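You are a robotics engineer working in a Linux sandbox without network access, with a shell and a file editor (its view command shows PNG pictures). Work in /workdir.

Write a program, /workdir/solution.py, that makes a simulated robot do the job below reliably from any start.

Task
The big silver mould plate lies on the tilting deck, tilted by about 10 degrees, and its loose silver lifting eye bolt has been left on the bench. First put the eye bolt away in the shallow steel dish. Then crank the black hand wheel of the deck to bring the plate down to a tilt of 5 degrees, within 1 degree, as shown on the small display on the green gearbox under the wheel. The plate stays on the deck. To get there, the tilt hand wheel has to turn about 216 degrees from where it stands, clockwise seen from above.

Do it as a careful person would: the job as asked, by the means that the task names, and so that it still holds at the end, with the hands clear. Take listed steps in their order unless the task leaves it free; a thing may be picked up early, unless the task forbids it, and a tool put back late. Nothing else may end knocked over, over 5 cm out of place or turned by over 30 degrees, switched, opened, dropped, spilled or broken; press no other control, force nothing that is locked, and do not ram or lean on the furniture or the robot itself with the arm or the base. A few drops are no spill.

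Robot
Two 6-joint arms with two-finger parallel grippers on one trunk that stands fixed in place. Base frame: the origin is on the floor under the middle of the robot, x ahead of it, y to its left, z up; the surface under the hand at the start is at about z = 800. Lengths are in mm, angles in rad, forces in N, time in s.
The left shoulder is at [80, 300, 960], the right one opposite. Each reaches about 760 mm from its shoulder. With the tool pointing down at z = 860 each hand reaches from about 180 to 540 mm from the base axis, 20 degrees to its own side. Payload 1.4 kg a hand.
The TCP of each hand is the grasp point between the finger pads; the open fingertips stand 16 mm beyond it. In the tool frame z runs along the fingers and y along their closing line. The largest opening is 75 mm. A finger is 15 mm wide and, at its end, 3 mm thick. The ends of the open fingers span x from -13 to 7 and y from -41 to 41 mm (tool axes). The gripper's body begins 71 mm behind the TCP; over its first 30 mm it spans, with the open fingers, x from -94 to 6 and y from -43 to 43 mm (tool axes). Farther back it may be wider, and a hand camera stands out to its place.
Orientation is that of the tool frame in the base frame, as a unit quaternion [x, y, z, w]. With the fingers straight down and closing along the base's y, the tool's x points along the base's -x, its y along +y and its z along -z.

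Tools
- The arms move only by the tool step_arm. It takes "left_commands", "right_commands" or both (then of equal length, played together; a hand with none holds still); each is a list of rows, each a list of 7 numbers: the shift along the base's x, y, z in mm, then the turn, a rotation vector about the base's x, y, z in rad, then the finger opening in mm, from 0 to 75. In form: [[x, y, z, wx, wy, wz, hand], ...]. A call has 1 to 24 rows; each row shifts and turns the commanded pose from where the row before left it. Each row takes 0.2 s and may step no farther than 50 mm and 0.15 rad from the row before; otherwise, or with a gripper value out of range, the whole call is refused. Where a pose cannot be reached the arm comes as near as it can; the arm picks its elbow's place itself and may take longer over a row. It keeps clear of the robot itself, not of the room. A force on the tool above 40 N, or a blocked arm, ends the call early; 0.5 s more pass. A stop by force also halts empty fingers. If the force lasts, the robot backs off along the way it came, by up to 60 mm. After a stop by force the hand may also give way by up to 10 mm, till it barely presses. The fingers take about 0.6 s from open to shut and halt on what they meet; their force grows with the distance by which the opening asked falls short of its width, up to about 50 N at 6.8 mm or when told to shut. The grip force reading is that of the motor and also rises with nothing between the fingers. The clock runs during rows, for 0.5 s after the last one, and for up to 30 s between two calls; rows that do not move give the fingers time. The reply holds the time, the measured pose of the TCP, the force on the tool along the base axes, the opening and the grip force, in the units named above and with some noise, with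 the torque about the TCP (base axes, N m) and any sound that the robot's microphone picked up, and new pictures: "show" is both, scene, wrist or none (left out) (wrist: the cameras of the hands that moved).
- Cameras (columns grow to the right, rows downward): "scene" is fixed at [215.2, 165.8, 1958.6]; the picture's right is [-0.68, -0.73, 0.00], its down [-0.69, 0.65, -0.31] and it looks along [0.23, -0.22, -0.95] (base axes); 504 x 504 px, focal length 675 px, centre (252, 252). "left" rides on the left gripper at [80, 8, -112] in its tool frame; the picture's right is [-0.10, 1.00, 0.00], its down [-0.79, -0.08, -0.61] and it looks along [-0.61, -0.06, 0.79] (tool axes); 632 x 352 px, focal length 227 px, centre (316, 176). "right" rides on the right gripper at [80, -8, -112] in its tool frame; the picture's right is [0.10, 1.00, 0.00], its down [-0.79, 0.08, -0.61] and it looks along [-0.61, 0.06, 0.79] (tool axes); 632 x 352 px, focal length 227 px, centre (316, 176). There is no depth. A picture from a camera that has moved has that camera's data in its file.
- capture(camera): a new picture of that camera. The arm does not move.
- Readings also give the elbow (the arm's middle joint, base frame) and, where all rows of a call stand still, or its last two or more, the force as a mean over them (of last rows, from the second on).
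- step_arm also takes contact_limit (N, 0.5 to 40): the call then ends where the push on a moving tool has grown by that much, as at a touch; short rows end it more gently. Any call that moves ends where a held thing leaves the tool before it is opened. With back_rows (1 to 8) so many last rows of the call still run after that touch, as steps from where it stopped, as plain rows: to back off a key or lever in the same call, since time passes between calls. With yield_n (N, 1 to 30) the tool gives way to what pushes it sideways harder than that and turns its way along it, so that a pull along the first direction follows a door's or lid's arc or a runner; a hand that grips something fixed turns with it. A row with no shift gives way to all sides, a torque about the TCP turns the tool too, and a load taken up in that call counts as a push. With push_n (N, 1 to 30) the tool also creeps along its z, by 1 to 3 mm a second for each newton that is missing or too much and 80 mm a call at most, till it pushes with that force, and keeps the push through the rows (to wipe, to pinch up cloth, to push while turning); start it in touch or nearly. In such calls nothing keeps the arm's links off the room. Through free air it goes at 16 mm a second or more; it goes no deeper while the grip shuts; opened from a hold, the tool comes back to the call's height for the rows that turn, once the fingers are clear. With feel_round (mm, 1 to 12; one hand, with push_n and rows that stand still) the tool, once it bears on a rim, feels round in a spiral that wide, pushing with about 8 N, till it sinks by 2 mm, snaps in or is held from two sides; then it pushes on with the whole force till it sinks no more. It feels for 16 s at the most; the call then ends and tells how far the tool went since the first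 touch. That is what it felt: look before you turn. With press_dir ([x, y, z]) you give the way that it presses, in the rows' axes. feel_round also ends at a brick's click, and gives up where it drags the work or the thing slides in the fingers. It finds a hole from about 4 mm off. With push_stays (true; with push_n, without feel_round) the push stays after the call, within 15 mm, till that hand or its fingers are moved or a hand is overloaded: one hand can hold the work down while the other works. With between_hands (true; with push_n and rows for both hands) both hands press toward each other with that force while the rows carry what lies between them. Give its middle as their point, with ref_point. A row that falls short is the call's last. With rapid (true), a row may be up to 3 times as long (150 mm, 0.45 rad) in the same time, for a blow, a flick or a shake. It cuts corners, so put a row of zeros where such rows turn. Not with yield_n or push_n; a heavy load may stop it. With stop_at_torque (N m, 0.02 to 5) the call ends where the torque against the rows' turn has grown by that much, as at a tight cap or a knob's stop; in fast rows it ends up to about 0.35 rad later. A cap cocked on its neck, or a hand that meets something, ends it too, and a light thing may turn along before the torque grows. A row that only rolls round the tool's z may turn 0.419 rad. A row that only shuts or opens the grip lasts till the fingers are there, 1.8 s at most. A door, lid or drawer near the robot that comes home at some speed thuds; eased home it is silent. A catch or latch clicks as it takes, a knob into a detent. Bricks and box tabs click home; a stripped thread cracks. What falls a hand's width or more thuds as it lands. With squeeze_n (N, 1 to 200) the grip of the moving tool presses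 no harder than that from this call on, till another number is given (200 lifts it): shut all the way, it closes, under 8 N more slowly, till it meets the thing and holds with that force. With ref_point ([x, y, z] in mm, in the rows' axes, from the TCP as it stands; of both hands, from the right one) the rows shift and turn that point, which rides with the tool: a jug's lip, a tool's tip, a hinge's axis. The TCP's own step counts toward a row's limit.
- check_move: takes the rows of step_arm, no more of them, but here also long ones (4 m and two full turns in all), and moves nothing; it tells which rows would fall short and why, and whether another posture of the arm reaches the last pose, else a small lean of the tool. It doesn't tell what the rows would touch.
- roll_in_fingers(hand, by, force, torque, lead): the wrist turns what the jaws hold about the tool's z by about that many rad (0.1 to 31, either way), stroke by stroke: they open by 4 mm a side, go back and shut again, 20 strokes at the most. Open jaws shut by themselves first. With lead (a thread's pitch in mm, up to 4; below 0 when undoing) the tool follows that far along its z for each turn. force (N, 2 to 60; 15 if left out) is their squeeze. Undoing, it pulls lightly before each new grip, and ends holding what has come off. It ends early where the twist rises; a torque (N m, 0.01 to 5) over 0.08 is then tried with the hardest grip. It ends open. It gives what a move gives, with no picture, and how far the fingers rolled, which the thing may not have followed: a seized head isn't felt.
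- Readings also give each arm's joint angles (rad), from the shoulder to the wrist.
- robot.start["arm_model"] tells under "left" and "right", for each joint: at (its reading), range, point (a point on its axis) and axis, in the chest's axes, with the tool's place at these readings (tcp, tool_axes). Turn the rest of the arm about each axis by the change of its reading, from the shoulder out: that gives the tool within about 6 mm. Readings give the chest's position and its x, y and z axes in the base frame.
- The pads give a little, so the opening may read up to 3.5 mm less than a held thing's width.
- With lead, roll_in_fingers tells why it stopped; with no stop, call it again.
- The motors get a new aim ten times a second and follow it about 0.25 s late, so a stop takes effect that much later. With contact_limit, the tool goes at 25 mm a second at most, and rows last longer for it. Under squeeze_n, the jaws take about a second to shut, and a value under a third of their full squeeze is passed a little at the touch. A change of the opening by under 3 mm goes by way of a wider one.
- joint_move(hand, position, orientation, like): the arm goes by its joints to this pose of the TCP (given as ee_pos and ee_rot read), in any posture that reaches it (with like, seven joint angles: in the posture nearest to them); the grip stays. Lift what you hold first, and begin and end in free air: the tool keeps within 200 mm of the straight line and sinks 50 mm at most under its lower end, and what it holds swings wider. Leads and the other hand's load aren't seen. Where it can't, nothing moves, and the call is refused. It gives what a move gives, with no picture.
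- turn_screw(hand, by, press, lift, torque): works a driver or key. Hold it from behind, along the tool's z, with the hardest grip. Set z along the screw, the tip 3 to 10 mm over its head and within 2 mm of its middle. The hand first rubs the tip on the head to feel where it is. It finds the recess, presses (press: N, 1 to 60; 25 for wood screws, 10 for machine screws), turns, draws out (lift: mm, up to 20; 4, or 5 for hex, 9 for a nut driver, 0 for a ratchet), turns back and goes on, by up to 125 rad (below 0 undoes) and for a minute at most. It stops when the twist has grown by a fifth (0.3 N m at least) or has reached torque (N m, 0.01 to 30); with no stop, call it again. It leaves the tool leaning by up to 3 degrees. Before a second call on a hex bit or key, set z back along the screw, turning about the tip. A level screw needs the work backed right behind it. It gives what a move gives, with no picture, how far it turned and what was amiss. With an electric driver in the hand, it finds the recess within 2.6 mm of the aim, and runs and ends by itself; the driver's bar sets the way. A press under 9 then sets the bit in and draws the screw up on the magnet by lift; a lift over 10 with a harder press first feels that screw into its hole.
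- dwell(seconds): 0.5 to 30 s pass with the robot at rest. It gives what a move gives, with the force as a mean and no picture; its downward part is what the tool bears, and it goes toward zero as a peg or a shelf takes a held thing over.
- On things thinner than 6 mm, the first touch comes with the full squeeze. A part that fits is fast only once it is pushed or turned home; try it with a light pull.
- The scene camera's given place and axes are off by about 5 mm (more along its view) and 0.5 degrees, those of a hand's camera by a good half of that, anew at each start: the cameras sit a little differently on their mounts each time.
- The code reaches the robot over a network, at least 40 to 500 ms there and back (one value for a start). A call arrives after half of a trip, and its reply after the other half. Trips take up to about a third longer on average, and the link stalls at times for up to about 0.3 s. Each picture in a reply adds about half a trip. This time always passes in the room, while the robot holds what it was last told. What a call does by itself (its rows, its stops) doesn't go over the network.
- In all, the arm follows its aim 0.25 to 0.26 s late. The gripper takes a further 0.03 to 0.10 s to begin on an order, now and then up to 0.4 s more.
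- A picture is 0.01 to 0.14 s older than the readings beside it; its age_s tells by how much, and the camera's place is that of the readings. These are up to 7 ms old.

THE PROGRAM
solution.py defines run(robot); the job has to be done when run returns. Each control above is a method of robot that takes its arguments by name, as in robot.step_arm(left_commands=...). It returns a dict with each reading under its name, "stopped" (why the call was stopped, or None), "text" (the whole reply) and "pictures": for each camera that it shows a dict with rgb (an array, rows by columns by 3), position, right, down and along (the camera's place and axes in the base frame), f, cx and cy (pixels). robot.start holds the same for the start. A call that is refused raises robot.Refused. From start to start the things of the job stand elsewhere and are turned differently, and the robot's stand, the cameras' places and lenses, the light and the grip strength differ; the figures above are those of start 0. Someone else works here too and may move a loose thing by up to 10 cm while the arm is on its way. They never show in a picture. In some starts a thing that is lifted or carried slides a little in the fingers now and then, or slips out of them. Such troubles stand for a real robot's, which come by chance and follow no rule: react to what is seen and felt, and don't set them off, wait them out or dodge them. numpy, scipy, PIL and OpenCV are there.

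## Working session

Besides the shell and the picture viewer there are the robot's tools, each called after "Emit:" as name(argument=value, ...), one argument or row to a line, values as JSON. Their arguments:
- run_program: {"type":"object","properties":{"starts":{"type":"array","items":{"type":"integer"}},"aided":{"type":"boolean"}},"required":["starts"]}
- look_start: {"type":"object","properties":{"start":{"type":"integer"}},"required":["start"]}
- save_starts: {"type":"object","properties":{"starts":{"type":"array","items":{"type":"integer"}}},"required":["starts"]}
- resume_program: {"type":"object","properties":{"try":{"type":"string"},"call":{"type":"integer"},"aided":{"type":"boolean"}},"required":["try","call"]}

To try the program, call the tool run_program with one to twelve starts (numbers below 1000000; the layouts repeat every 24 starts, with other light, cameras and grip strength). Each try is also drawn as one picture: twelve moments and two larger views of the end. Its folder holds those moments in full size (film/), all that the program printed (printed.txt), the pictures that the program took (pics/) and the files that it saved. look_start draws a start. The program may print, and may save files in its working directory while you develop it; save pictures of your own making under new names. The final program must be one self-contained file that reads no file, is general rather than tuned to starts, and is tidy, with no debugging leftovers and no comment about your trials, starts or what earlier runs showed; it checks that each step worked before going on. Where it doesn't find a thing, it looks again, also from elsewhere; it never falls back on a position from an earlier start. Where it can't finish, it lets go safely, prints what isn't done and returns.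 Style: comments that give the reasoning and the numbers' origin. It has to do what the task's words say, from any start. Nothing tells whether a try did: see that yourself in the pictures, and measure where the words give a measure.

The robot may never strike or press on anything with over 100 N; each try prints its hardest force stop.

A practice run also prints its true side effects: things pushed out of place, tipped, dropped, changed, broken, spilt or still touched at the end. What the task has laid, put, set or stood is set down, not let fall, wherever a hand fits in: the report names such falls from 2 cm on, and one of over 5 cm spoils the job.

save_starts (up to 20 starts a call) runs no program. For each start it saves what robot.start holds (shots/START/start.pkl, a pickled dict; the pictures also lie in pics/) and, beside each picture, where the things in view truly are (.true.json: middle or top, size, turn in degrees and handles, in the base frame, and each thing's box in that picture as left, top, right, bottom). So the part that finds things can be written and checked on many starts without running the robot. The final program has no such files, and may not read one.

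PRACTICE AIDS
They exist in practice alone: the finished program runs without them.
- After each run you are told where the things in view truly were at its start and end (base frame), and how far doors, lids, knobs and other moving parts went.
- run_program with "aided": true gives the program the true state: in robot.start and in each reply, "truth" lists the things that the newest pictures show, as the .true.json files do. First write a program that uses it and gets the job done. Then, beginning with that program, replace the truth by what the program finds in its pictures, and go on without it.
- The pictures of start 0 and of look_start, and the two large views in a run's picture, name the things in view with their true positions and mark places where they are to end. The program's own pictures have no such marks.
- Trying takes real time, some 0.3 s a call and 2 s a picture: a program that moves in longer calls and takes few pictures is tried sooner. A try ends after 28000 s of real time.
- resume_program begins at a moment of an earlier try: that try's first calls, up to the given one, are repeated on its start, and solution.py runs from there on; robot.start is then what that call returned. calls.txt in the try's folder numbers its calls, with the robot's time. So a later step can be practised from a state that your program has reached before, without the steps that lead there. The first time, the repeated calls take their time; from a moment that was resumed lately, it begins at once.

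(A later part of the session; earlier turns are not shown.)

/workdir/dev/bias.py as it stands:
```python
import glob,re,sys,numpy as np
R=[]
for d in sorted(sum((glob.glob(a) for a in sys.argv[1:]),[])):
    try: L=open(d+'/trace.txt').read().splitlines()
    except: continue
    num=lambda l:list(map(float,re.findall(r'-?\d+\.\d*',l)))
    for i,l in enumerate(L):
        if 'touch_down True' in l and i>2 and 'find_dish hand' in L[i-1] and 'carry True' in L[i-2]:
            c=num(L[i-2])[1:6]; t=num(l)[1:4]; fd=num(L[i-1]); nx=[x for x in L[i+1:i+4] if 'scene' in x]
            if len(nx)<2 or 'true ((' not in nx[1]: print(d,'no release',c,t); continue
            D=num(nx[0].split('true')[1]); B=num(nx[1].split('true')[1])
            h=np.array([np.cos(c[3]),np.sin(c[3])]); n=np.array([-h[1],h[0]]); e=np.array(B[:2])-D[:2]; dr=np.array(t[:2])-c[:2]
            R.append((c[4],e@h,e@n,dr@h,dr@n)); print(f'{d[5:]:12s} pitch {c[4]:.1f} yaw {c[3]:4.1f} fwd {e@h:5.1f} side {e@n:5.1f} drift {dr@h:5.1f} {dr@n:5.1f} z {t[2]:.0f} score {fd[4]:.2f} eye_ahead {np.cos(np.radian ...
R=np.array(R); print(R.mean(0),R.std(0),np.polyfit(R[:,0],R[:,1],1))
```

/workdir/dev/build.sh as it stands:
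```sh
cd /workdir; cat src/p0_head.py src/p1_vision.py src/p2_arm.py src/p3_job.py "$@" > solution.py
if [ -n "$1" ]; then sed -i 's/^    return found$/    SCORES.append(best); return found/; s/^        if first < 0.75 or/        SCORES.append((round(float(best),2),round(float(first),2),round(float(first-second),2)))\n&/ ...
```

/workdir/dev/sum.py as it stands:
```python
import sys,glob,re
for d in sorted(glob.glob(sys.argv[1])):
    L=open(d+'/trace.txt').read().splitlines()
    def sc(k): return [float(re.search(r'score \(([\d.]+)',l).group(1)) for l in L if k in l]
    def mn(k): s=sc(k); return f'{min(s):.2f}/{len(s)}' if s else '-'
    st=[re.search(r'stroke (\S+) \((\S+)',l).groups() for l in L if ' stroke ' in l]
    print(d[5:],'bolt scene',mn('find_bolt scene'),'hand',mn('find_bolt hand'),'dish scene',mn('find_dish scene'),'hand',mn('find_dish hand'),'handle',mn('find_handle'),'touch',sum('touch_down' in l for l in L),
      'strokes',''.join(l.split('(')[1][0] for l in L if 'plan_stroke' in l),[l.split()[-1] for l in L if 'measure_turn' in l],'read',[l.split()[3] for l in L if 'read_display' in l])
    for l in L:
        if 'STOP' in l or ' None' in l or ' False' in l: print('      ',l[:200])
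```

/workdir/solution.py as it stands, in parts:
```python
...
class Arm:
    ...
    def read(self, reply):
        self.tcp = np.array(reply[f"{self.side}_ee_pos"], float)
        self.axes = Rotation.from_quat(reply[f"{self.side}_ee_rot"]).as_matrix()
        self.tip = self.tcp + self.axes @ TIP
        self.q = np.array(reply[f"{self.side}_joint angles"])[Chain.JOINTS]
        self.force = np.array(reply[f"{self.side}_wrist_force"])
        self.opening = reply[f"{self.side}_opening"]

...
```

Emit:
run_program(
  starts=[3,8,15,16],
  aided=true,
)

```text
start 3: the program ran to its end; ended at 242 s after 158 calls; force stops 0; side effects: dish was pushed out of place; picture: runs/035_start3/film.png
truly, at the start (base frame, mm): eye bolt middle [273.0, 19.0, 804.0], turned 146.0 degrees; steel parts dish middle [573.0, -127.0, 821.0], turned 78.0 degrees; tilt hand wheel middle [546.0, 105.0, 1021.0], turned to 455.7 degrees (shut 0.0, open 2160.0)
truly, at the end (base frame, mm): eye bolt middle [283.0, 87.0, 818.0], turned -158.0 degrees; steel parts dish middle [284.0, 80.0, 821.0], turned 66.0 degrees; tilt hand wheel middle [546.0, 105.0, 1021.0], turned to 455.7 degrees (shut 0.0, open 2160.0)
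truly, parts that move: tilt hand wheel turns from 0 (shut) to 2160 (open) degrees: 455.7 at the start, 455.7 to 455.7 on the way, 455.7 at the end
staged [('bolt', [272.0, 19.0, 804.0], 146.0, 0), ('dish', [292.0, 84.0, 821.0], 62.0, 0)]
The right arm fell short of its aim.
The right arm fell short of its aim.
ended  [('bolt', [283.0, 87.0, 818.0], -158.0, 0), ('dish', [284.0, 80.0, 821.0], 66.0, 0)]

start 8: the program ran to its end; ended at 143 s after 113 calls; force stops 0; side effects: dish was pushed out of place; picture: runs/035_start8/film.png
truly, at the start (base frame, mm): eye bolt middle [346.0, -24.0, 804.0], turned 90.0 degrees; steel parts dish middle [556.0, -80.0, 821.0], turned 129.0 degrees; tilt hand wheel middle [596.0, 55.0, 1021.0], turned to 455.7 degrees (shut 0.0, open 2160.0)
truly, at the end (base frame, mm): eye bolt middle [420.0, -32.0, 818.0], turned 94.0 degrees; steel parts dish middle [414.0, -31.0, 821.0], turned 112.0 degrees; tilt hand wheel middle [596.0, 55.0, 1021.0], turned to 455.7 degrees (shut 0.0, open 2160.0)
truly, parts that move: tilt hand wheel turns from 0 (shut) to 2160 (open) degrees: 455.7 at the start, 455.7 to 455.7 on the way, 455.7 at the end
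staged [('bolt', [346.0, -24.0, 804.0], 90.0, 0), ('dish', [414.0, -20.0, 821.0], 114.0, 0)]
ended  [('bolt', [420.0, -32.0, 818.0], 94.0, 0), ('dish', [414.0, -31.0, 821.0], 112.0, 0)]

start 15: the program ran to its end; ended at 112 s after 104 calls; force stops 0; side effects: dish was pushed out of place; picture: runs/035_start15/film.png
truly, at the start (base frame, mm): eye bolt middle [265.0, -78.0, 804.0], turned -17.0 degrees; steel parts dish middle [490.0, -159.0, 821.0], turned -29.0 degrees; tilt hand wheel middle [546.0, 5.0, 1021.0], turned to 455.7 degrees (shut 0.0, open 2160.0); tilting deck middle [769.0, 480.0, 889.0], turned to 9.5 degrees (shut 0.0, open 45.0); mould plate middle [775.0, 484.0, 993.0], turned -90.0 degrees
truly, at the end (base frame, mm): eye bolt middle [230.0, -235.0, 818.0], turned 20.0 degrees; steel parts dish middle [236.0, -223.0, 821.0], turned -39.0 degrees; tilt hand wheel middle [546.0, 5.0, 1021.0], turned to 455.7 degrees (shut 0.0, open 2160.0)
truly, parts that move: tilt hand wheel turns from 0 (shut) to 2160 (open) degrees: 455.7 at the start, 455.7 to 455.7 on the way, 455.7 at the end; tilting deck turns from 0 (shut) to 45 (open) degrees: 9.5 at the start, 9.5 to 9.5 on the way, 9.5 at the end
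The right arm fell short of its aim.
staged [('bolt', [265.0, -78.0, 804.0], -17.0, 0), ('dish', [257.0, -154.0, 821.0], -36.0, 0)]
The right arm fell short of its aim.
The right arm fell short of its aim.
The right arm fell short of its aim.
The right arm fell short of its aim.
The dish stays 74 mm from where it stood.
ended  [('bolt', [230.0, -235.0, 818.0], 20.0, 0), ('dish', [236.0, -223.0, 821.0], -39.0, 0)]

start 16: the program ran to its end; ended at 140 s after 99 calls; force stops 0; side effects: dish was pushed out of place; picture: runs/035_start16/film.png
truly, at the start (base frame, mm): eye bolt middle [301.0, -89.0, 804.0], turned 113.0 degrees; steel parts dish middle [460.0, -197.0, 821.0], turned -25.0 degrees; tilt hand wheel middle [596.0, 5.0, 1021.0], turned to 455.7 degrees (shut 0.0, open 2160.0)
truly, at the end (base frame, mm): eye bolt middle [348.0, -67.0, 818.0], turned 89.0 degrees; steel parts dish middle [346.0, -68.0, 821.0], turned -44.0 degrees; tilt hand wheel middle [596.0, 5.0, 1021.0], turned to 455.7 degrees (shut 0.0, open 2160.0)
truly, parts that move: tilt hand wheel turns from 0 (shut) to 2160 (open) degrees: 455.7 at the start, 455.7 to 455.7 on the way, 455.7 at the end
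staged [('bolt', [301.0, -89.0, 804.0], 113.0, 0), ('dish', [355.0, -56.0, 821.0], -40.0, 0)]
ended  [('bolt', [348.0, -67.0, 818.0], 89.0, 0), ('dish', [346.0, -68.0, 821.0], -44.0, 0)]
```

```bash
cd /workdir && sh dev/build.sh dev/wrap.py && python3 -c "import ast;ast.parse(open('solution.py').read())"
```

```text
(no output)
```

Emit:
run_program(
  starts=[24,25,26,27,28,29,30,31,32,33,34,35],
  aided=true,
)

```text
start 24: the program ran to its end; ended at 233 s after 186 calls; force stops 0; side effects: none; picture: runs/036_start24/film.png
truly, at the start (base frame, mm): eye bolt middle [334.0, -109.0, 804.0], turned -83.0 degrees; steel parts dish middle [587.0, -233.0, 821.0], turned -14.0 degrees; tilt hand wheel middle [546.0, 55.0, 1021.0], turned to 455.7 degrees (shut 0.0, open 2160.0); tilting deck middle [769.0, 530.0, 889.0], turned to 9.5 degrees (shut 0.0, open 45.0)
truly, at the end (base frame, mm): eye bolt middle [596.0, -234.0, 818.0], turned -152.0 degrees; steel parts dish middle [587.0, -233.0, 821.0], turned -14.0 degrees; tilt hand wheel middle [550.0, 74.0, 1021.0], turned to 238.3 degrees (shut 0.0, open 2160.0)
truly, parts that move: tilt hand wheel turns from 0 (shut) to 2160 (open) degrees: 455.7 at the start, 238.3 to 455.7 on the way, 238.3 at the end; tilting deck turns from 0 (shut) to 45 (open) degrees: 9.5 at the start, 9.5 to 9.5 on the way, 9.5 at the end
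The right arm stopped in row 5 (right hand): the held thing left the tool; the commanded pose is now the measured one.
The eye bolt lies in the dish.
The display shows 5.0 degrees.

start 25: the program ran to its end; ended at 133 s after 103 calls; force stops 0; side effects: none; picture: runs/036_start25/film.png
truly, at the start (base frame, mm): eye bolt middle [459.0, -53.0, 804.0], turned 143.0 degrees; steel parts dish middle [564.0, -268.0, 821.0], turned -161.0 degrees; tilt hand wheel middle [596.0, 55.0, 1021.0], turned to 455.7 degrees (shut 0.0, open 2160.0)
truly, at the end (base frame, mm): eye bolt middle [565.0, -267.0, 818.0], turned 164.0 degrees; steel parts dish middle [564.0, -268.0, 821.0], turned -161.0 degrees; tilt hand wheel middle [600.0, 74.0, 1021.0], turned to 239.5 degrees (shut 0.0, open 2160.0)
truly, parts that move: tilt hand wheel turns from 0 (shut) to 2160 (open) degrees: 455.7 at the start, 239.5 to 455.7 on the way, 239.5 at the end
The eye bolt lies in the dish.
The display shows 5.0 degrees.

start 26: the program ran to its end; ended at 139 s after 111 calls; force stops 0; side effects: none; picture: runs/036_start26/film.png
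truly, at the start (base frame, mm): eye bolt middle [326.0, -104.0, 804.0], turned 1.0 degrees; steel parts dish middle [556.0, -65.0, 821.0], turned 79.0 degrees; tilt hand wheel middle [596.0, 55.0, 1021.0], turned to 455.7 degrees (shut 0.0, open 2160.0)
truly, at the end (base frame, mm): eye bolt middle [565.0, -66.0, 818.0], turned 64.0 degrees; steel parts dish middle [556.0, -65.0, 821.0], turned 79.0 degrees; tilt hand wheel middle [600.0, 74.0, 1021.0], turned to 241.8 degrees (shut 0.0, open 2160.0)
truly, parts that move: tilt hand wheel turns from 0 (shut) to 2160 (open) degrees: 455.7 at the start, 241.8 to 455.7 on the way, 241.8 at the end
The eye bolt lies in the dish.
The left arm fell short of its aim.
The left arm fell short of its aim.
The display shows 5.0 degrees.

start 27: the program ran to its end; ended at 134 s after 97 calls; force stops 0; side effects: none; picture: runs/036_start27/film.png
truly, at the start (base frame, mm): eye bolt middle [273.0, 19.0, 804.0], turned 146.0 degrees; steel parts dish middle [573.0, -127.0, 821.0], turned 78.0 degrees; tilt hand wheel middle [546.0, 105.0, 1021.0], turned to 455.7 degrees (shut 0.0, open 2160.0)
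truly, at the end (base frame, mm): eye bolt middle [566.0, -132.0, 818.0], turned 46.0 degrees; steel parts dish middle [573.0, -127.0, 821.0], turned 78.0 degrees; tilt hand wheel middle [550.0, 124.0, 1021.0], turned to 241.3 degrees (shut 0.0, open 2160.0)
truly, parts that move: tilt hand wheel turns from 0 (shut) to 2160 (open) degrees: 455.7 at the start, 241.3 to 455.7 on the way, 241.3 at the end
The eye bolt lies in the dish.
The display shows 5.0 degrees.

start 28: the program ran to its end; ended at 147 s after 103 calls; force stops 0; side effects: none; picture: runs/036_start28/film.png
truly, at the start (base frame, mm): eye bolt middle [329.0, -8.0, 804.0], turned 30.0 degrees; steel parts dish middle [396.0, -162.0, 821.0], turned -86.0 degrees; tilt hand wheel middle [546.0, 55.0, 1021.0], turned to 455.7 degrees (shut 0.0, open 2160.0); tilting deck middle [769.0, 530.0, 889.0], turned to 9.5 degrees (shut 0.0, open 45.0)
truly, at the end (base frame, mm): eye bolt middle [486.0, -148.0, 818.0], turned 15.0 degrees; steel parts dish middle [479.0, -149.0, 821.0], turned -80.0 degrees; tilt hand wheel middle [551.0, 73.0, 1021.0], turned to 235.8 degrees (shut 0.0, open 2160.0)
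truly, parts that move: tilt hand wheel turns from 0 (shut) to 2160 (open) degrees: 455.7 at the start, 235.8 to 455.7 on the way, 235.8 at the end; tilting deck turns from 0 (shut) to 45 (open) degrees: 9.5 at the start, 9.5 to 9.5 on the way, 9.5 at the end
The eye bolt lies in the dish.
The display shows 4.9 degrees.

start 29: the program ran to its end; ended at 185 s after 108 calls; force stops 0; side effects: none; picture: runs/036_start29/film.png
truly, at the start (base frame, mm): eye bolt middle [266.0, 21.0, 804.0], turned -127.0 degrees; steel parts dish middle [438.0, -22.0, 821.0], turned -13.0 degrees; tilt hand wheel middle [546.0, 105.0, 1021.0], turned to 455.7 degrees (shut 0.0, open 2160.0)
truly, at the end (base frame, mm): eye bolt middle [438.0, -20.0, 818.0], turned -143.0 degrees; steel parts dish middle [438.0, -22.0, 821.0], turned -13.0 degrees; tilt hand wheel middle [550.0, 124.0, 1021.0], turned to 238.8 degrees (shut 0.0, open 2160.0)
truly, parts that move: tilt hand wheel turns from 0 (shut) to 2160 (open) degrees: 455.7 at the start, 238.8 to 455.7 on the way, 238.8 at the end
The eye bolt lies in the dish.
The display shows 5.0 degrees.

start 30: the program ran to its end; ended at 124 s after 92 calls; force stops 0; side effects: none; picture: runs/036_start30/film.png
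truly, at the start (base frame, mm): eye bolt middle [282.0, -63.0, 804.0], turned -4.0 degrees; steel parts dish middle [425.0, -65.0, 821.0], turned 95.0 degrees; tilt hand wheel middle [596.0, 55.0, 1021.0], turned to 455.7 degrees (shut 0.0, open 2160.0)
truly, at the end (base frame, mm): eye bolt middle [431.0, -51.0, 818.0], turned 83.0 degrees; steel parts dish middle [425.0, -65.0, 821.0], turned 95.0 degrees; tilt hand wheel middle [600.0, 74.0, 1021.0], turned to 239.1 degrees (shut 0.0, open 2160.0)
truly, parts that move: tilt hand wheel turns from 0 (shut) to 2160 (open) degrees: 455.7 at the start, 239.1 to 455.7 on the way, 239.1 at the end
The eye bolt lies in the dish.
The display shows 5.0 degrees.

start 31: the program ran to its end; ended at 135 s after 93 calls; force stops 0; side effects: none; picture: runs/036_start31/film.png
truly, at the start (base frame, mm): eye bolt middle [354.0, -32.0, 804.0], turned -74.0 degrees; steel parts dish middle [534.0, -201.0, 821.0], turned 120.0 degrees; tilt hand wheel middle [596.0, 55.0, 1021.0], turned to 455.7 degrees (shut 0.0, open 2160.0)
truly, at the end (base frame, mm): eye bolt middle [533.0, -211.0, 818.0], turned -100.0 degrees; steel parts dish middle [534.0, -201.0, 821.0], turned 120.0 degrees; tilt hand wheel middle [600.0, 74.0, 1021.0], turned to 238.4 degrees (shut 0.0, open 2160.0)
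truly, parts that move: tilt hand wheel turns from 0 (shut) to 2160 (open) degrees: 455.7 at the start, 238.4 to 455.7 on the way, 238.4 at the end
The eye bolt lies in the dish.
The display shows 5.0 degrees.

start 32: the program ran to its end; ended at 155 s after 96 calls; force stops 0; side effects: none; picture: runs/036_start32/film.png
truly, at the start (base frame, mm): eye bolt middle [346.0, -24.0, 804.0], turned 90.0 degrees; steel parts dish middle [556.0, -80.0, 821.0], turned 129.0 degrees; tilt hand wheel middle [596.0, 55.0, 1021.0], turned to 455.7 degrees (shut 0.0, open 2160.0)
truly, at the end (base frame, mm): eye bolt middle [555.0, -77.0, 818.0], turned 28.0 degrees; steel parts dish middle [556.0, -80.0, 821.0], turned 129.0 degrees; tilt hand wheel middle [600.0, 74.0, 1021.0], turned to 239.9 degrees (shut 0.0, open 2160.0)
truly, parts that move: tilt hand wheel turns from 0 (shut) to 2160 (open) degrees: 455.7 at the start, 239.9 to 455.7 on the way, 239.9 at the end
The eye bolt lies in the dish.
The display shows 5.0 degrees.

start 33: the program ran to its end; ended at 130 s after 91 calls; force stops 0; side effects: none; picture: runs/036_start33/film.png
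truly, at the start (base frame, mm): eye bolt middle [283.0, -70.0, 804.0], turned -164.0 degrees; steel parts dish middle [563.0, -183.0, 821.0], turned -171.0 degrees; tilt hand wheel middle [596.0, 55.0, 1021.0], turned to 455.7 degrees (shut 0.0, open 2160.0)
truly, at the end (base frame, mm): eye bolt middle [557.0, -187.0, 818.0], turned -170.0 degrees; steel parts dish middle [563.0, -183.0, 821.0], turned -171.0 degrees; tilt hand wheel middle [600.0, 74.0, 1021.0], turned to 242.9 degrees (shut 0.0, open 2160.0)
truly, parts that move: tilt hand wheel turns from 0 (shut) to 2160 (open) degrees: 455.7 at the start, 242.9 to 455.7 on the way, 242.9 at the end
The eye bolt lies in the dish.
The display shows 5.1 degrees.

start 34: the program ran to its end; ended at 150 s after 88 calls; force stops 0; side effects: none; picture: runs/036_start34/film.png
truly, at the start (base frame, mm): eye bolt middle [282.0, -114.0, 804.0], turned -162.0 degrees; steel parts dish middle [458.0, -195.0, 821.0], turned -76.0 degrees; tilt hand wheel middle [546.0, 5.0, 1021.0], turned to 455.7 degrees (shut 0.0, open 2160.0); tilting deck middle [769.0, 480.0, 889.0], turned to 9.5 degrees (shut 0.0, open 45.0); mould plate middle [775.0, 484.0, 993.0], turned -90.0 degrees
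truly, at the end (base frame, mm): eye bolt middle [455.0, -200.0, 818.0], turned -168.0 degrees; steel parts dish middle [458.0, -195.0, 821.0], turned -76.0 degrees; tilt hand wheel middle [550.0, 24.0, 1021.0], turned to 241.3 degrees (shut 0.0, open 2160.0)
truly, parts that move: tilt hand wheel turns from 0 (shut) to 2160 (open) degrees: 455.7 at the start, 241.3 to 455.7 on the way, 241.3 at the end; tilting deck turns from 0 (shut) to 45 (open) degrees: 9.5 at the start, 9.5 to 9.5 on the way, 9.5 at the end
The eye bolt lies in the dish.
The display shows 5.0 degrees.

start 35: the program ran to its end; ended at 301 s after 259 calls; force stops 0; side effects: none; picture: runs/036_start35/film.png
truly, at the start (base frame, mm): eye bolt middle [329.0, -96.0, 804.0], turned 26.0 degrees; steel parts dish middle [486.0, -135.0, 821.0], turned -70.0 degrees; tilt hand wheel middle [596.0, 55.0, 1021.0], turned to 455.7 degrees (shut 0.0, open 2160.0)
truly, at the end (base frame, mm): eye bolt middle [492.0, -144.0, 818.0], turned 42.0 degrees; steel parts dish middle [488.0, -156.0, 821.0], turned -64.0 degrees; tilt hand wheel middle [600.0, 74.0, 1021.0], turned to 237.5 degrees (shut 0.0, open 2160.0)
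truly, parts that move: tilt hand wheel turns from 0 (shut) to 2160 (open) degrees: 455.7 at the start, 237.5 to 455.7 on the way, 237.5 at the end
The right arm stopped in row 1 (right hand): the held thing left the tool; the commanded pose is now the measured one.
The eye bolt lies in the dish.
The display shows 4.9 degrees.
```

```bash
cd /workdir && grep -h "SHORT" runs/036_*/trace.txt | cut -c1-260; python3 dev/sum.py 'runs/036*' | cut -c1-220; python3 dev/bias.py 'runs/036*'; echo; cat runs/036_start35/trace.txt | cut -c1-190 | head -120
```

```text
  90.1 SHORT left ['set_grip', 'let_go', 'crank', 'run'] ["left hand out of reach, approached as far as the arm can: row 1 (row 1: the arm can't take that pose from this posture; short by 0.0 mm and 0.07 rad)"]
 111.1 SHORT left ['set_grip', 'let_go', 'crank', 'run'] ["left hand out of reach, approached as far as the arm can: row 1 (row 1: the arm can't take that pose from this posture; short by 0.0 mm and 0.07 rad)"]
036_start24 bolt scene 0.66/6 hand 0.55/14 dish scene 0.62/6 hand 0.35/16 handle 0.95/8 touch 5 strokes llll ['-1.43', '-0.98', '-1.01', '-0.32'] read ['9.50', '5.00']
          9.2     find_dish hand None score (0.35) true ((587.00 -233.00 821.00))
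         12.9     find_dish hand None score (0.35) true ((587.00 -233.00 821.00))
         16.7     find_dish hand None score (0.35) true ((587.00 -233.00 821.00))
         19.7     find_dish hand None score (0.35) true ((587.00 -233.00 821.00))
         27.5     find_dish hand None score (0.35) true ((587.00 -233.00 821.00))
         31.8 STOP right stopped in row 5 (right hand): the held thing left the tool; the commanded pose is now the measured one ['move', 'shift', 'lift', 'f'] [442.1, -168.5, 864.6] [-0.2, 0.1, 0.2]
         31.8 lift False ([ 439.9 -161.5  850.2] 0.10)
         44.4     find_dish hand None score (0.35) true ((587.00 -233.00 821.00))
         47.3     find_dish hand None score (0.35) true ((587.00 -233.00 821.00))
         54.3     find_dish hand None score (0.35) true ((587.00 -233.00 821.00))
         58.1 lift False ([ 454.2 -153.5  849.7] 0.00)
         73.7     find_dish hand None score (0.35) true ((587.00 -233.00 821.00))
         80.8     find_dish hand None score (0.35) true ((587.00 -233.00 821.00))
         84.3 lift False ([ 460.  -169.2  839.1] 0.10)
         99.9     find_dish hand None score (0.35) true ((587.00 -233.00 821.00))
        108.0     find_dish hand None score (0.35) true ((587.00 -233.00 821.00))
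036_start25 bolt scene 0.87/3 hand 0.82/3 dish scene 0.59/3 hand 0.35/6 handle 0.94/6 touch 2 strokes lll ['-1.44', '-1.13', '-1.19'] read ['9.50', '5.00']
          8.4     find_dish hand None score (0.35) true ((564.00 -268.00 821.00))
         10.5     find_dish hand None score (0.35) true ((564.00 -268.00 821.00))
         21.9     find_dish hand None score (0.35) true ((564.00 -268.00 821.00))
036_start26 bolt scene 0.76/3 hand 0.73/5 dish scene 0.58/3 hand 0.35/9 handle 0.95/6 touch 2 strokes lll ['-1.44', '-1.14', '-1.17'] read ['9.50', '5.00']
          8.8     find_dish hand None score (0.35) true ((556.00 -65.00 821.00))
         11.0     find_dish hand None score (0.35) true ((556.00 -65.00 821.00))
         15.9     find_dish hand None score (0.35) true ((556.00 -65.00 821.00))
         18.8     find_dish hand None score (0.35) true ((556.00 -65.00 821.00))
         24.9     find_dish hand None score (0.35) true ((556.00 -65.00 821.00))
036_start27 bolt scene 0.86/3 hand 0.94/3 dish scene 0.59/3 hand 0.32/5 handle 0.94/6 touch 2 strokes lll ['-1.44', '-1.16', '-1.15'] read ['9.50', '5.00']
         10.4     find_dish hand None score (0.35) true ((573.00 -127.00 821.00))
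         14.8     find_dish hand None score (0.35) true ((573.00 -127.00 821.00))
         22.9     find_dish hand None score (0.35) true ((573.00 -127.00 821.00))
036_start28 bolt scene 0.76/3 hand 0.89/3 dish scene 0.55/3 hand 0.34/6 handle 0.95/6 touch 2 strokes lll ['-1.46', '-1.02', '-1.29'] read ['9.50', '4.90']
          8.4     find_dish hand None score (0.35) true ((479.00 -149.00 821.00))
         13.3     find_dish hand None score (0.35) true ((479.00 -149.00 821.00))
         23.1     find_dish hand None score (0.35) true ((479.00 -149.00 821.00))
036_start29 bolt scene 0.78/3 hand 0.59/5 dish scene 0.62/3 hand 0.35/7 handle 0.93/6 touch 3 strokes lll ['-1.41', '-1.18', '-1.16'] read ['9.50', '5.00']
         11.3     find_dish hand None score (0.35) true ((438.00 -22.00 821.00))
         15.4     find_dish hand None score (0.35) true ((438.00 -22.00 821.00))
         19.8     find_dish hand None score (0.35) true ((438.00 -22.00 821.00))
         28.5     find_dish hand None score (0.35) true ((438.00 -22.00 821.00))
         42.3     find_dish hand None score (0.35) true ((438.00 -22.00 821.00))
036_start30 bolt scene 0.65/3 hand 0.89/3 dish scene 0.57/3 hand 0.35/6 handle 0.95/6 touch 2 strokes lll ['-1.39', '-1.17', '-1.16'] read ['9.50', '5.00']
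          7.3     find_dish hand None score (0.35) true ((425.00 -65.00 821.00))
          9.6     find_dish hand None score (0.35) true ((425.00 -65.00 821.00))
         15.7     find_dish hand None score (0.35) true ((425.00 -65.00 821.00))
036_start31 bolt scene 0.76/3 hand 0.65/3 dish scene 0.59/3 hand 0.35/4 handle 0.93/6 touch 2 strokes lll ['-1.43', '-1.16', '-1.15'] read ['9.50', '5.00']
          9.5     find_dish hand None score (0.35) true ((534.00 -201.00 821.00))
         11.8     find_dish hand None score (0.35) true ((534.00 -201.00 821.00))
         20.8     find_dish hand None score (0.35) true ((534.00 -201.00 821.00))
036_start32 bolt scene 0.82/3 hand 0.82/3 dish scene 0.65/3 hand 0.35/5 handle 0.94/6 touch 2 strokes lll ['-1.44', '-1.17', '-1.14'] read ['9.50', '5.00']
         11.0     find_dish hand None score (0.35) true ((556.00 -80.00 821.00))
         15.0     find_dish hand None score (0.35) true ((556.00 -80.00 821.00))
         26.2     find_dish hand None score (0.35) true ((556.00 -80.00 821.00))
036_start33 bolt scene 0.78/3 hand 0.68/3 dish scene 0.54/3 hand 0.35/5 handle 0.94/6 touch 2 strokes lll ['-1.46', '-1.12', '-1.12'] read ['9.50', '5.10']
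          8.1     find_dish hand None score (0.35) true ((563.00 -183.00 821.00))
         10.6     find_dish hand None score (0.35) true ((563.00 -183.00 821.00))
         18.2     find_dish hand None score (0.35) true ((563.00 -183.00 821.00))
036_start34 bolt scene 0.84/3 hand 0.77/3 dish scene 0.59/3 hand 0.35/5 handle 0.96/6 touch 2 strokes llr ['-1.48', '-0.95', '-1.32'] read ['9.50', '5.00']
          8.6     find_dish hand None score (0.35) true ((458.00 -195.00 821.00))
         12.2     find_dish hand None score (0.35) true ((458.00 -195.00 821.00))
         20.4     find_dish hand None score (0.35) true ((458.00 -195.00 821.00))
        135.7     find_wheel scene None score () true (241.30)
036_start35 bolt scene 0.79/8 hand 0.57/18 dish scene 0.57/8 hand 0.35/21 handle 0.94/8 touch 7 strokes llll ['-1.37', '-1.10', '-1.15', '-0.13'] read ['9.50', '4.90']
          7.1     find_dish hand None score (0.35) true ((486.00 -135.00 821.00))
          8.9     find_dish hand None score (0.35) true ((486.00 -135.00 821.00))
         14.3     find_dish hand None score (0.35) true ((486.00 -135.00 821.00))
         23.5     find_dish hand None score (0.35) true ((486.00 -135.00 821.00))
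         31.1 carry False ([ 496.9 -104.8  860.8    0.8    0.3] [462.7 -69.6 860.1] 0.00)
         54.0 draw_dish None ((-1.27 40.70) [ 493.6 -166.2  837.3])
         79.9 lift False ([455.5 -38.9 840.6] 0.10)
        105.5 lift False ([448.9 -36.8 844.3] 0.20)
        127.5     find_dish hand None score (0.35) true ((488.00 -156.00 821.00))
        132.6 STOP right stopped in row 1 (right hand): the held thing left the tool; the commanded pose is now the measured one ['move', 'shift', 'settle', 'carry'] [440.8, -33.6, 867.4] [1.0, 0.0, -0.2]
        132.6 carry False ([ 525.3 -121.3  860.5    0.7    0.3] [446.2 -29.  852.9] 0.00)
        142.9     find_dish hand None score (0.35) true ((488.00 -156.00 821.00))
        145.1     find_dish hand None score (0.35) true ((488.00 -156.00 821.00))
        153.5     find_dish hand None score (0.35) true ((488.00 -156.00 821.00))
        165.3     find_dish hand None score (0.35) true ((488.00 -156.00 821.00))
036_start24  pitch 0.3 yaw  0.5 fwd   7.4 side  -5.2 drift   3.0  -1.8 z 813 score 0.45 eye_ahead True
036_start25  pitch 0.3 yaw -0.3 fwd   0.7 side   1.3 drift   1.1   1.0 z 817 score 0.49 eye_ahead True
036_start26  pitch 0.6 yaw  1.2 fwd   2.3 side  -8.8 drift   7.1  -7.6 z 821 score 0.39 eye_ahead False
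036_start27  pitch 0.3 yaw  0.7 fwd  -8.6 side   0.7 drift   0.2   0.4 z 818 score 0.48 eye_ahead False
036_start28  pitch 0.3 yaw  0.3 fwd   7.0 side  -1.1 drift   8.1   1.9 z 816 score 0.42 eye_ahead False
036_start29  pitch 0.5 yaw  0.6 fwd   1.1 side   1.7 drift  11.1   2.7 z 824 score 0.46 eye_ahead True
036_start30  pitch 0.3 yaw  1.4 fwd  14.8 side  -3.5 drift   1.5  -2.4 z 826 score 0.38 eye_ahead False
036_start31  pitch 0.3 yaw  1.4 fwd -10.0 side  -0.7 drift   0.3  -1.0 z 818 score 0.49 eye_ahead True
036_start32  pitch 0.5 yaw  0.4 fwd   0.2 side   3.2 drift  -0.5   1.0 z 823 score 0.41 eye_ahead False
036_start33  pitch 0.3 yaw  0.2 fwd  -6.7 side  -2.7 drift   3.2   0.7 z 822 score 0.47 eye_ahead True
036_start34  pitch 0.3 yaw  0.3 fwd  -4.3 side  -3.9 drift   6.1  -1.7 z 821 score 0.42 eye_ahead True
036_start35  pitch 0.6 yaw  0.7 fwd  10.8 side   6.6 drift   7.7  -3.0 z 824 score 0.35 eye_ahead False
[ 0.38333333  1.22959281 -1.04845846  4.07686521 -0.81639113] [0.12133516 7.45116194 3.93094842 3.64749094 2.65881904] [16.87614055 -5.2395944 ]

   3.2     find_wheel scene ([ 597.5   74.  1028. ] [ 601.5   14.5 1087. ]) score () true (455.70)
   3.2     find_dish scene [ 493.5 -127.   800. ] score (0.62) true ((486.00 -135.00 821.00))
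   3.2     find_bolt scene ([308. -99. 805.] 0.45) score (0.79) true ((329.00 -96.00 804.00) 26.00)
   3.2 plan_grasp [349.3 -78.8 800.    0.5   0.3] 
   7.1     find_bolt hand ([299.6 -96.7 811. ] 0.45) score (0.98) true ((329.00 -96.00 804.00) 26.00)
   7.1     find_dish hand None score (0.35) true ((486.00 -135.00 821.00))
   8.9     find_bolt hand ([319.5 -49.6 811. ] 0.73) score (0.57) true ((344.00 -39.00 804.00) 43.00)
   8.9     find_dish hand None score (0.35) true ((486.00 -135.00 821.00))
   8.9 plan_grasp [353.7 -18.8 800.    0.7   0.3] 
  12.1     find_bolt hand ([324.5 -29.1 811. ] 0.77) score (0.96) true ((350.00 -21.00 804.00) 44.00)
  12.1     find_dish hand [ 481.  -121.1  800. ] score (0.49) true ((486.00 -135.00 821.00))
  14.3     find_bolt hand ([323.2 -31.9 811. ] 0.77) score (0.95) true ((350.00 -21.00 804.00) 44.00)
  14.3     find_dish hand None score (0.35) true ((486.00 -135.00 821.00))
  23.5 touch_down True ([357.1   1.5 805.8] [1.5 0.8 3.9])
  23.5     find_bolt hand ([324.1 -34.5 810.8] 0.77) score (0.87) true ((350.00 -21.00 804.00) 44.00)
  23.5     find_dish hand None score (0.35) true ((486.00 -135.00 821.00))
  25.6 pick True (6.70 [356.7   2.8 805.3])
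  27.2 lift True ([395.3   0.7 854.8] 6.70)
  31.1 carry False ([ 496.9 -104.8  860.8    0.8    0.3] [462.7 -69.6 860.1] 0.00)
  36.5     find_dish scene [ 493.5 -127.   800. ] score (0.62) true ((486.00 -135.00 821.00))
  36.5     find_bolt scene ([430. -64. 805.] 0.70) score (0.84) true ((448.00 -56.00 804.00) 39.00)
  40.3     find_dish hand [ 490.5 -122.5  800. ] score (0.51) true ((486.00 -135.00 821.00))
  54.0 draw_dish None ((-1.27 40.70) [ 493.6 -166.2  837.3])
  59.2     find_dish scene [ 496.5 -148.   800. ] score (0.58) true ((488.00 -156.00 821.00))
  59.2     find_bolt scene ([430. -64. 805.] 0.70) score (0.96) true ((448.00 -56.00 804.00) 39.00)
  59.2 plan_grasp [465.2 -34.4 800.    0.7   0.3] 
  63.4     find_bolt hand ([423.2 -63.1 810.8] 0.66) score (0.99) true ((448.00 -56.00 804.00) 39.00)
  63.4     find_dish hand [ 503.7 -138.6  800. ] score (0.49) true ((488.00 -156.00 821.00))
  65.4     find_bolt hand ([421.6 -66.3 810.8] 0.66) score (0.98) true ((448.00 -56.00 804.00) 39.00)
  65.4     find_dish hand [ 514.6 -140.3  800. ] score (0.42) true ((488.00 -156.00 821.00))
  76.2 touch_down True ([458.7 -36.9 805.6] [-1.9 -0.8  3. ])
  76.2     find_bolt hand ([422.7 -69.9 810.6] 0.70) score (0.86) true ((448.00 -56.00 804.00) 39.00)
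  76.2     find_dish hand [ 527.7 -141.9  800. ] score (0.38) true ((488.00 -156.00 821.00))
  78.5 pick True (6.20 [459.8 -36.4 805.3])
  79.9 lift False ([455.5 -38.9 840.6] 0.10)
  85.7     find_dish scene [ 496.5 -148.   800. ] score (0.58) true ((488.00 -156.00 821.00))
  85.7     find_bolt scene ([422. -63. 805.] 0.66) score (0.93) true ((440.00 -55.00 804.00) 38.00)
  85.7 plan_grasp [458.2 -34.7 800.    0.7   0.3] 
  89.9     find_bolt hand ([415.8 -61.7 810.6] 0.66) score (0.99) true ((440.00 -55.00 804.00) 38.00)
  89.9     find_dish hand [ 506.3 -140.2  800. ] score (0.52) true ((488.00 -156.00 821.00))
  92.0     find_bolt hand ([414.4 -64.7 810.6] 0.66) score (0.99) true ((440.00 -55.00 804.00) 38.00)
  92.0     find_dish hand [ 517.4 -140.2  800. ] score (0.41) true ((488.00 -156.00 821.00))
 102.1 touch_down True ([454.6 -33.3 805.7] [-1.4 -0.3  2.9])
 102.1     find_bolt hand ([414.6 -68.3 810.7] 0.66) score (0.93) true ((440.00 -55.00 804.00) 38.00)
 102.1     find_dish hand [ 526.6 -141.3  800. ] score (0.36) true ((488.00 -156.00 821.00))
 104.1 pick True (6.40 [455.5 -32.7 805.9])
 105.5 lift False ([448.9 -36.8 844.3] 0.20)
 111.2     find_dish scene [ 496.5 -148.   800. ] score (0.58) true ((488.00 -156.00 821.00))
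 111.2     find_bolt scene ([422. -55. 805.] 0.70) score (0.93) true ((439.00 -47.00 804.00) 40.00)
 111.2 plan_grasp [457.2 -25.4 800.    0.7   0.3] 
 115.4     find_bolt hand ([414.6 -54.8 810.7] 0.70) score (0.98) true ((439.00 -47.00 804.00) 40.00)
 115.4     find_dish hand [ 504.1 -138.8  800. ] score (0.48) true ((488.00 -156.00 821.00))
 117.4     find_bolt hand ([414.4 -57.3 810.7] 0.70) score (0.96) true ((439.00 -47.00 804.00) 40.00)
 117.4     find_dish hand [ 506.9 -138.3  800. ] score (0.38) true ((488.00 -156.00 821.00))
 127.5 touch_down True ([451.3 -26.2 805.5] [0.5 2.2 4.5])
 127.5     find_bolt hand ([414.3 -60.2 810.5] 0.70) score (0.91) true ((439.00 -47.00 804.00) 40.00)
 127.5     find_dish hand None score (0.35) true ((488.00 -156.00 821.00))
 129.7 pick True (6.50 [452.4 -25.5 805.2])
 131.1 lift True ([446.5 -28.8 839.8] 7.00)
 132.6 STOP right stopped in row 1 (right hand): the held thing left the tool; the commanded pose is now the measured one ['move', 'shift', 'settle', 'carry'] [440.8, -33.6, 867.4] [1.0, 0.0
 132.6 carry False ([ 525.3 -121.3  860.5    0.7    0.3] [446.2 -29.  852.9] 0.00)
 138.3     find_dish scene [ 496.5 -148.   800. ] score (0.58) true ((488.00 -156.00 821.00))
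 138.3     find_bolt scene ([432. -42. 805.] 0.84) score (0.92) true ((447.00 -31.00 804.00) 48.00)
 138.3 plan_grasp [462.8  -7.8 800.    0.8   0.6] 
 142.9     find_bolt hand ([426.2 -38.9 810.5] 0.84) score (0.87) true ((447.00 -31.00 804.00) 48.00)
 142.9     find_dish hand None score (0.35) true ((488.00 -156.00 821.00))
 145.1     find_bolt hand ([424.7 -44.  810.5] 0.84) score (0.88) true ((447.00 -31.00 804.00) 48.00)
 145.1     find_dish hand None score (0.35) true ((488.00 -156.00 821.00))
 153.5 touch_down True ([457.4  -8.6 810.1] [1.  0.8 3.9])
 153.5     find_bolt hand ([420.4 -54.6 815.1] 0.84) score (0.73) true ((447.00 -31.00 804.00) 48.00)
 153.5     find_dish hand None score (0.35) true ((488.00 -156.00 821.00))
 165.3 touch_down True ([457.3 -16.5 810.3] [1.4 0.7 4.2])
 165.3     find_bolt hand ([420.3 -54.5 815.3] 0.84) score (0.79) true ((447.00 -31.00 804.00) 48.00)
 165.3     find_dish hand None score (0.35) true ((488.00 -156.00 821.00))
 167.3 pick True (6.50 [455.3 -13.8 809.5])
 168.7 lift True ([449.9 -18.5 845.1] 6.50)
 174.2 carry True ([ 516.7 -129.8  865.3    0.7    0.6] [ 516.7 -129.7  866.6] 6.50)
 174.2     find_dish hand [ 490.5 -140.5  800. ] score (0.35) true ((488.00 -156.00 821.00))
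 177.0 carry True ([ 496.6 -134.9  865.3    0.7    0.6] [ 497.5 -134.6  865.9] 6.50)
 177.0     find_dish hand [ 491.5 -139.7  800. ] score (0.35) true ((488.00 -156.00 821.00))
 190.6 touch_down True ([ 504.4 -132.2  823.7] [-1.7 -1.2  1.5])
 196.5     find_dish scene [ 496.5 -148.   800. ] score (0.57) true ((488.00 -156.00 821.00))
 196.5     find_bolt scene ([ 480. -156.  805.] 0.73) score (0.98) true ((492.00 -144.00 818.00) 42.00)
 196.5     find_wheel scene ([ 597.5   74.  1028. ] [ 601.5   14.5 1087. ]) score () true (455.70)
 200.7     read_display hand 9.50 score ((0.84 0.91 0.20) (0.84 0.92 0.15)) true (455.70)
 200.7 plan_stroke (left [ 620.9   19.4 1058.8    0.3    1.3] -1.45) 
 204.8     find_handle hand [ 604.2    2.5 1077.2] score (0.96) true 
 208.8     find_handle hand [ 607.7    7.8 1078.3] score (0.94) true 
 215.9 take_handle [ 607.7    7.8 1078.3] 21.00
 221.8 stroke -1.42 (-1.45 8.00 [ 5.6 -1.5  3.8])
 225.7     find_wheel scene ([ 597.5   74.  1028. ] [ 540.   58. 1087.]) score () true (375.30)
 225.7 measure_turn -1.37 
 225.7 plan_stroke (left [ 556.2   62.7 1053.     0.3    1. ] -1.13) 
 230.8     find_handle hand [ 541.9   49.1 1075.8] score (0.95) true 
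 233.7     find_handle hand [ 541.1   52.5 1077.9] score (0.95) true 
 238.2 take_handle [ 541.1   52.5 1077.9] 21.90
 243.4 stroke -1.04 (-1.13 8.00 [-2.4  0.7  0.6])
 246.2     find_wheel scene ([ 597.5   74.5 1028. ] [ 557.5  118.  1087. ]) score () true (311.80)
 246.2 measure_turn -1.10 
 246.2 plan_stroke (left [ 574.3  125.5 1055.9    0.4    1.1] -1.16) 
 250.8     find_handle hand [ 554.5  107.8 1074.1] score (0.96) true 
 253.7     find_handle hand [ 558.3  111.4 1076.8] score (0.94) true 
 259.3 take_handle [ 558.3  111.4 1076.8] 21.40
 264.5 stroke -1.07 (-1.16 8.00 [6.6 0.8 4.9])
 267.9     find_wheel scene ([ 597.5   74.  1028. ] [ 585.   131.5 1087. ]) score () true (245.10)
 271.8     find_wheel scene ([ 597.5   74.  1028. ] [ 620.5  128.  1087. ]) score () true (245.10)
 271.8 measure_turn -1.15 
 271.8 plan_stroke (left [ 640.9  126.3 1058.8   -0.1    1.3] -0.16) 
 275.8     find_handle hand [ 618.7  115.4 1082.1] score (0.96) true 
 279.5     find_handle hand [ 619.7  120.9 1082.1] score (0.95) true 
 283.8 take_handle [ 619.7  120.9 1082.1] 21.30
 286.3 stroke -0.11 (-0.16 8.00 [-0.2  0.2  1.8])
 289.3     find_wheel scene ([ 597.5   73.5 1028. ] [ 551.5  114.  1087. ]) score () true (237.50)
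 293.2     find_wheel scene ([ 597.5   74.  1028. ] [ 627.5  124.5 1087. ]) score () true (237.50)
 293.2 measure_turn -0.13 
 296.5     read_display hand 4.90 score ((0.81 0.91 0.41) (0.81 0.90 0.20)) true (237.50)
 300.4     find_dish scene [ 496.5 -148.   800. ] score (0.57) true ((488.00 -156.00 821.00))
 300.4     find_bolt scene ([ 480. -156.  805.] 0.73) score (0.97) true ((492.00 -144.00 818.00) 42.00)
```

View /workdir/runs/036_start35/film.png

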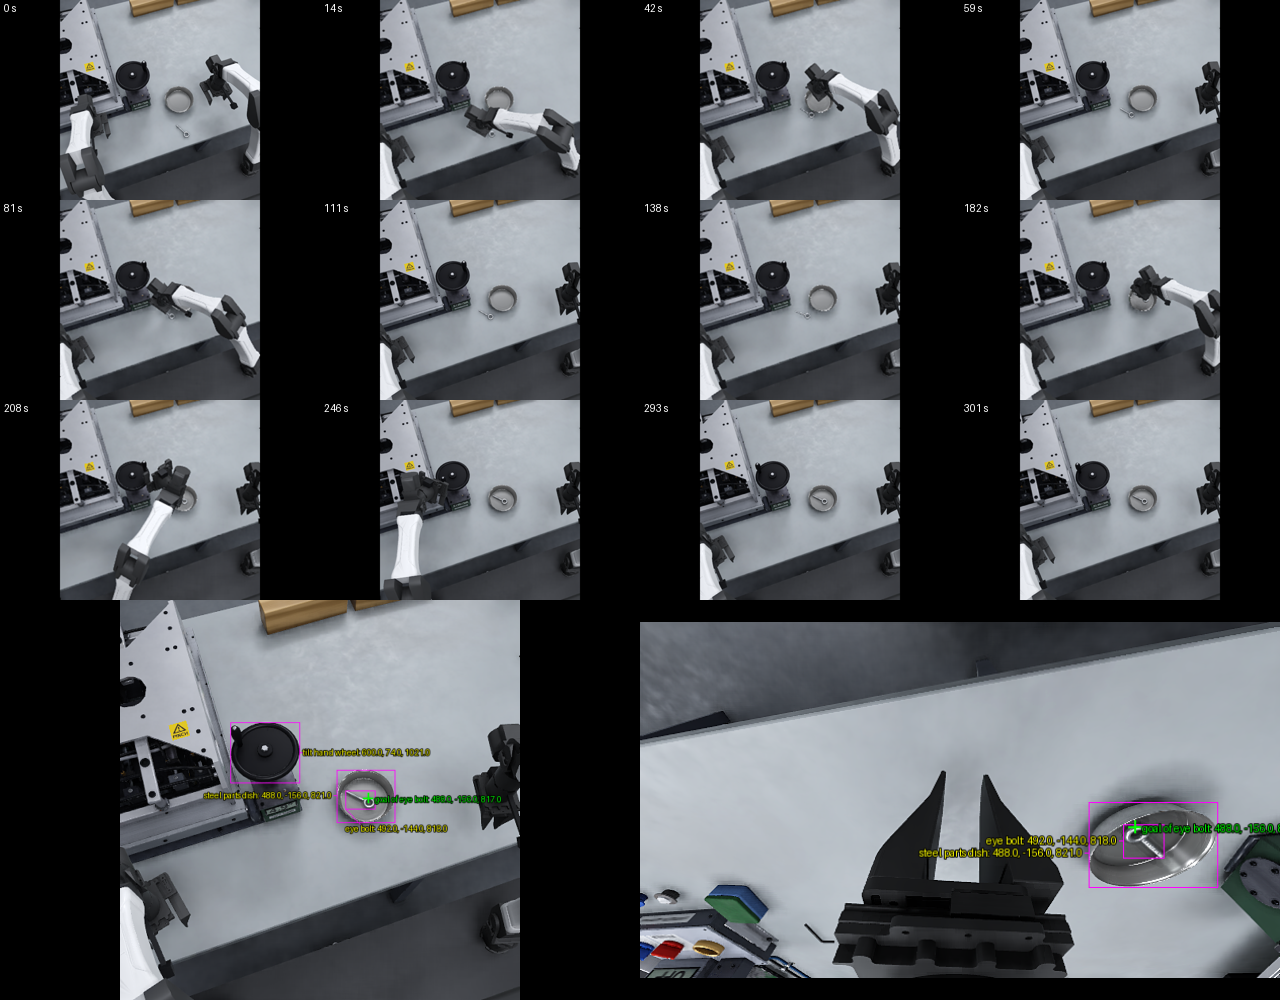

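```bash
cd /workdir && python3 - <<'E'
import pickle,numpy as np
S=pickle.load(open('runs/036_start26/steps.pkl','rb'))
for s in S:
    if 80<s[0]<116: print(round(s[0],1),s[1],s[2][1:4],s[3],np.round(s[4],3),s[5],s[6],s[7])
E
grep -n "stroke\|measure" runs/036_start26/trace.txt | cut -c1-200
```

```text
80.9 left ['move', 'shift', 'take_handle'] [605.5, 6.9, 1060.2] [-0.106  0.797  0.072  0.59 ] [-7.5, 6.2, -3.6] 75.1 None
82.5 left ['set_grip', 'take_handle', 'f'] [605.9, 8.9, 1059.7] [-0.082  0.8    0.092  0.587] [0.5, -0.2, 1.0] 21.5 None
87.7 left ['stroke', 'f', 'crank'] [543.3, 49.6, 1061.0] [ 0.467  0.654 -0.309  0.509] [-5.7, -0.1, -0.1] 21.2 None
88.5 left ['stroke', 'f', 'crank'] [543.7, 49.7, 1060.7] [ 0.467  0.657 -0.312  0.504] [-16.9, 2.4, -0.6] 21.2 None
90.1 left ['set_grip', 'let_go', 'crank'] [543.0, 49.5, 1060.5] [ 0.468  0.656 -0.311  0.503] [-3.0, -0.8, -0.7] 74.9 None
91.4 left ['move', 'let_go', 'crank'] [525.0, 105.5, 1059.2] [ 0.452  0.666 -0.333  0.491] [3.3, -1.6, 1.2] 74.9 None
96.5 left ['move', 'travel', 'take_handle'] [428.2, 32.0, 1062.3] [-0.11   0.799  0.081  0.586] [-1.5, 6.6, -3.1] 74.9 None
99.7 left ['move', 'shift', 'take_handle'] [485.3, 33.0, 1056.1] [-0.11   0.796  0.084  0.589] [-3.8, 3.7, -1.7] 74.9 None
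102.7 left ['move', 'shift', 'take_handle'] [540.2, 51.3, 1056.5] [-0.111  0.797  0.083  0.588] [-5.0, 3.5, -2.3] 74.9 None
104.3 left ['set_grip', 'take_handle', 'f'] [540.6, 54.7, 1057.9] [-0.092  0.798  0.102  0.587] [-0.9, 2.0, 0.2] 22.0 None
108.7 left ['stroke', 'f', 'crank'] [565.0, 113.5, 1059.0] [ 0.358  0.718 -0.224  0.554] [-7.0, -1.4, -4.1] 21.6 None
109.5 left ['stroke', 'f', 'crank'] [565.4, 113.8, 1058.8] [ 0.356  0.719 -0.225  0.553] [-8.7, -0.2, -3.9] 21.6 None
111.1 left ['set_grip', 'let_go', 'crank'] [565.1, 113.0, 1059.2] [ 0.359  0.717 -0.225  0.553] [0.2, 0.4, 0.2] 74.5 None
112.3 left ['move', 'let_go', 'crank'] [531.4, 158.4, 1058.1] [ 0.336  0.727 -0.252  0.543] [5.4, -0.4, 0.8] 74.5 None
32:  70.5 plan_stroke (left [ 612.9   17.4 1058.8    0.3    1.3] -1.45) 
36:  88.5 stroke -1.44 (-1.45 8.00 [-16.9   2.4  -0.6])
39:  91.4 measure_turn -1.44 
40:  91.4 plan_stroke (left [ 548.5   63.5 1058.8    0.3    1.3] -1.17) 
44: 109.5 stroke -1.23 (-1.17 8.00 [-8.7 -0.2 -3.9])
47: 112.3 measure_turn -1.14 
48: 112.3 plan_stroke (left [ 567.9  126.5 1055.9    0.4    1.1] -1.19) 
52: 129.7 stroke -1.17 (-1.19 8.00 [-8.5 -0.2 -2.4])
54: 132.5 measure_turn -1.17 
```

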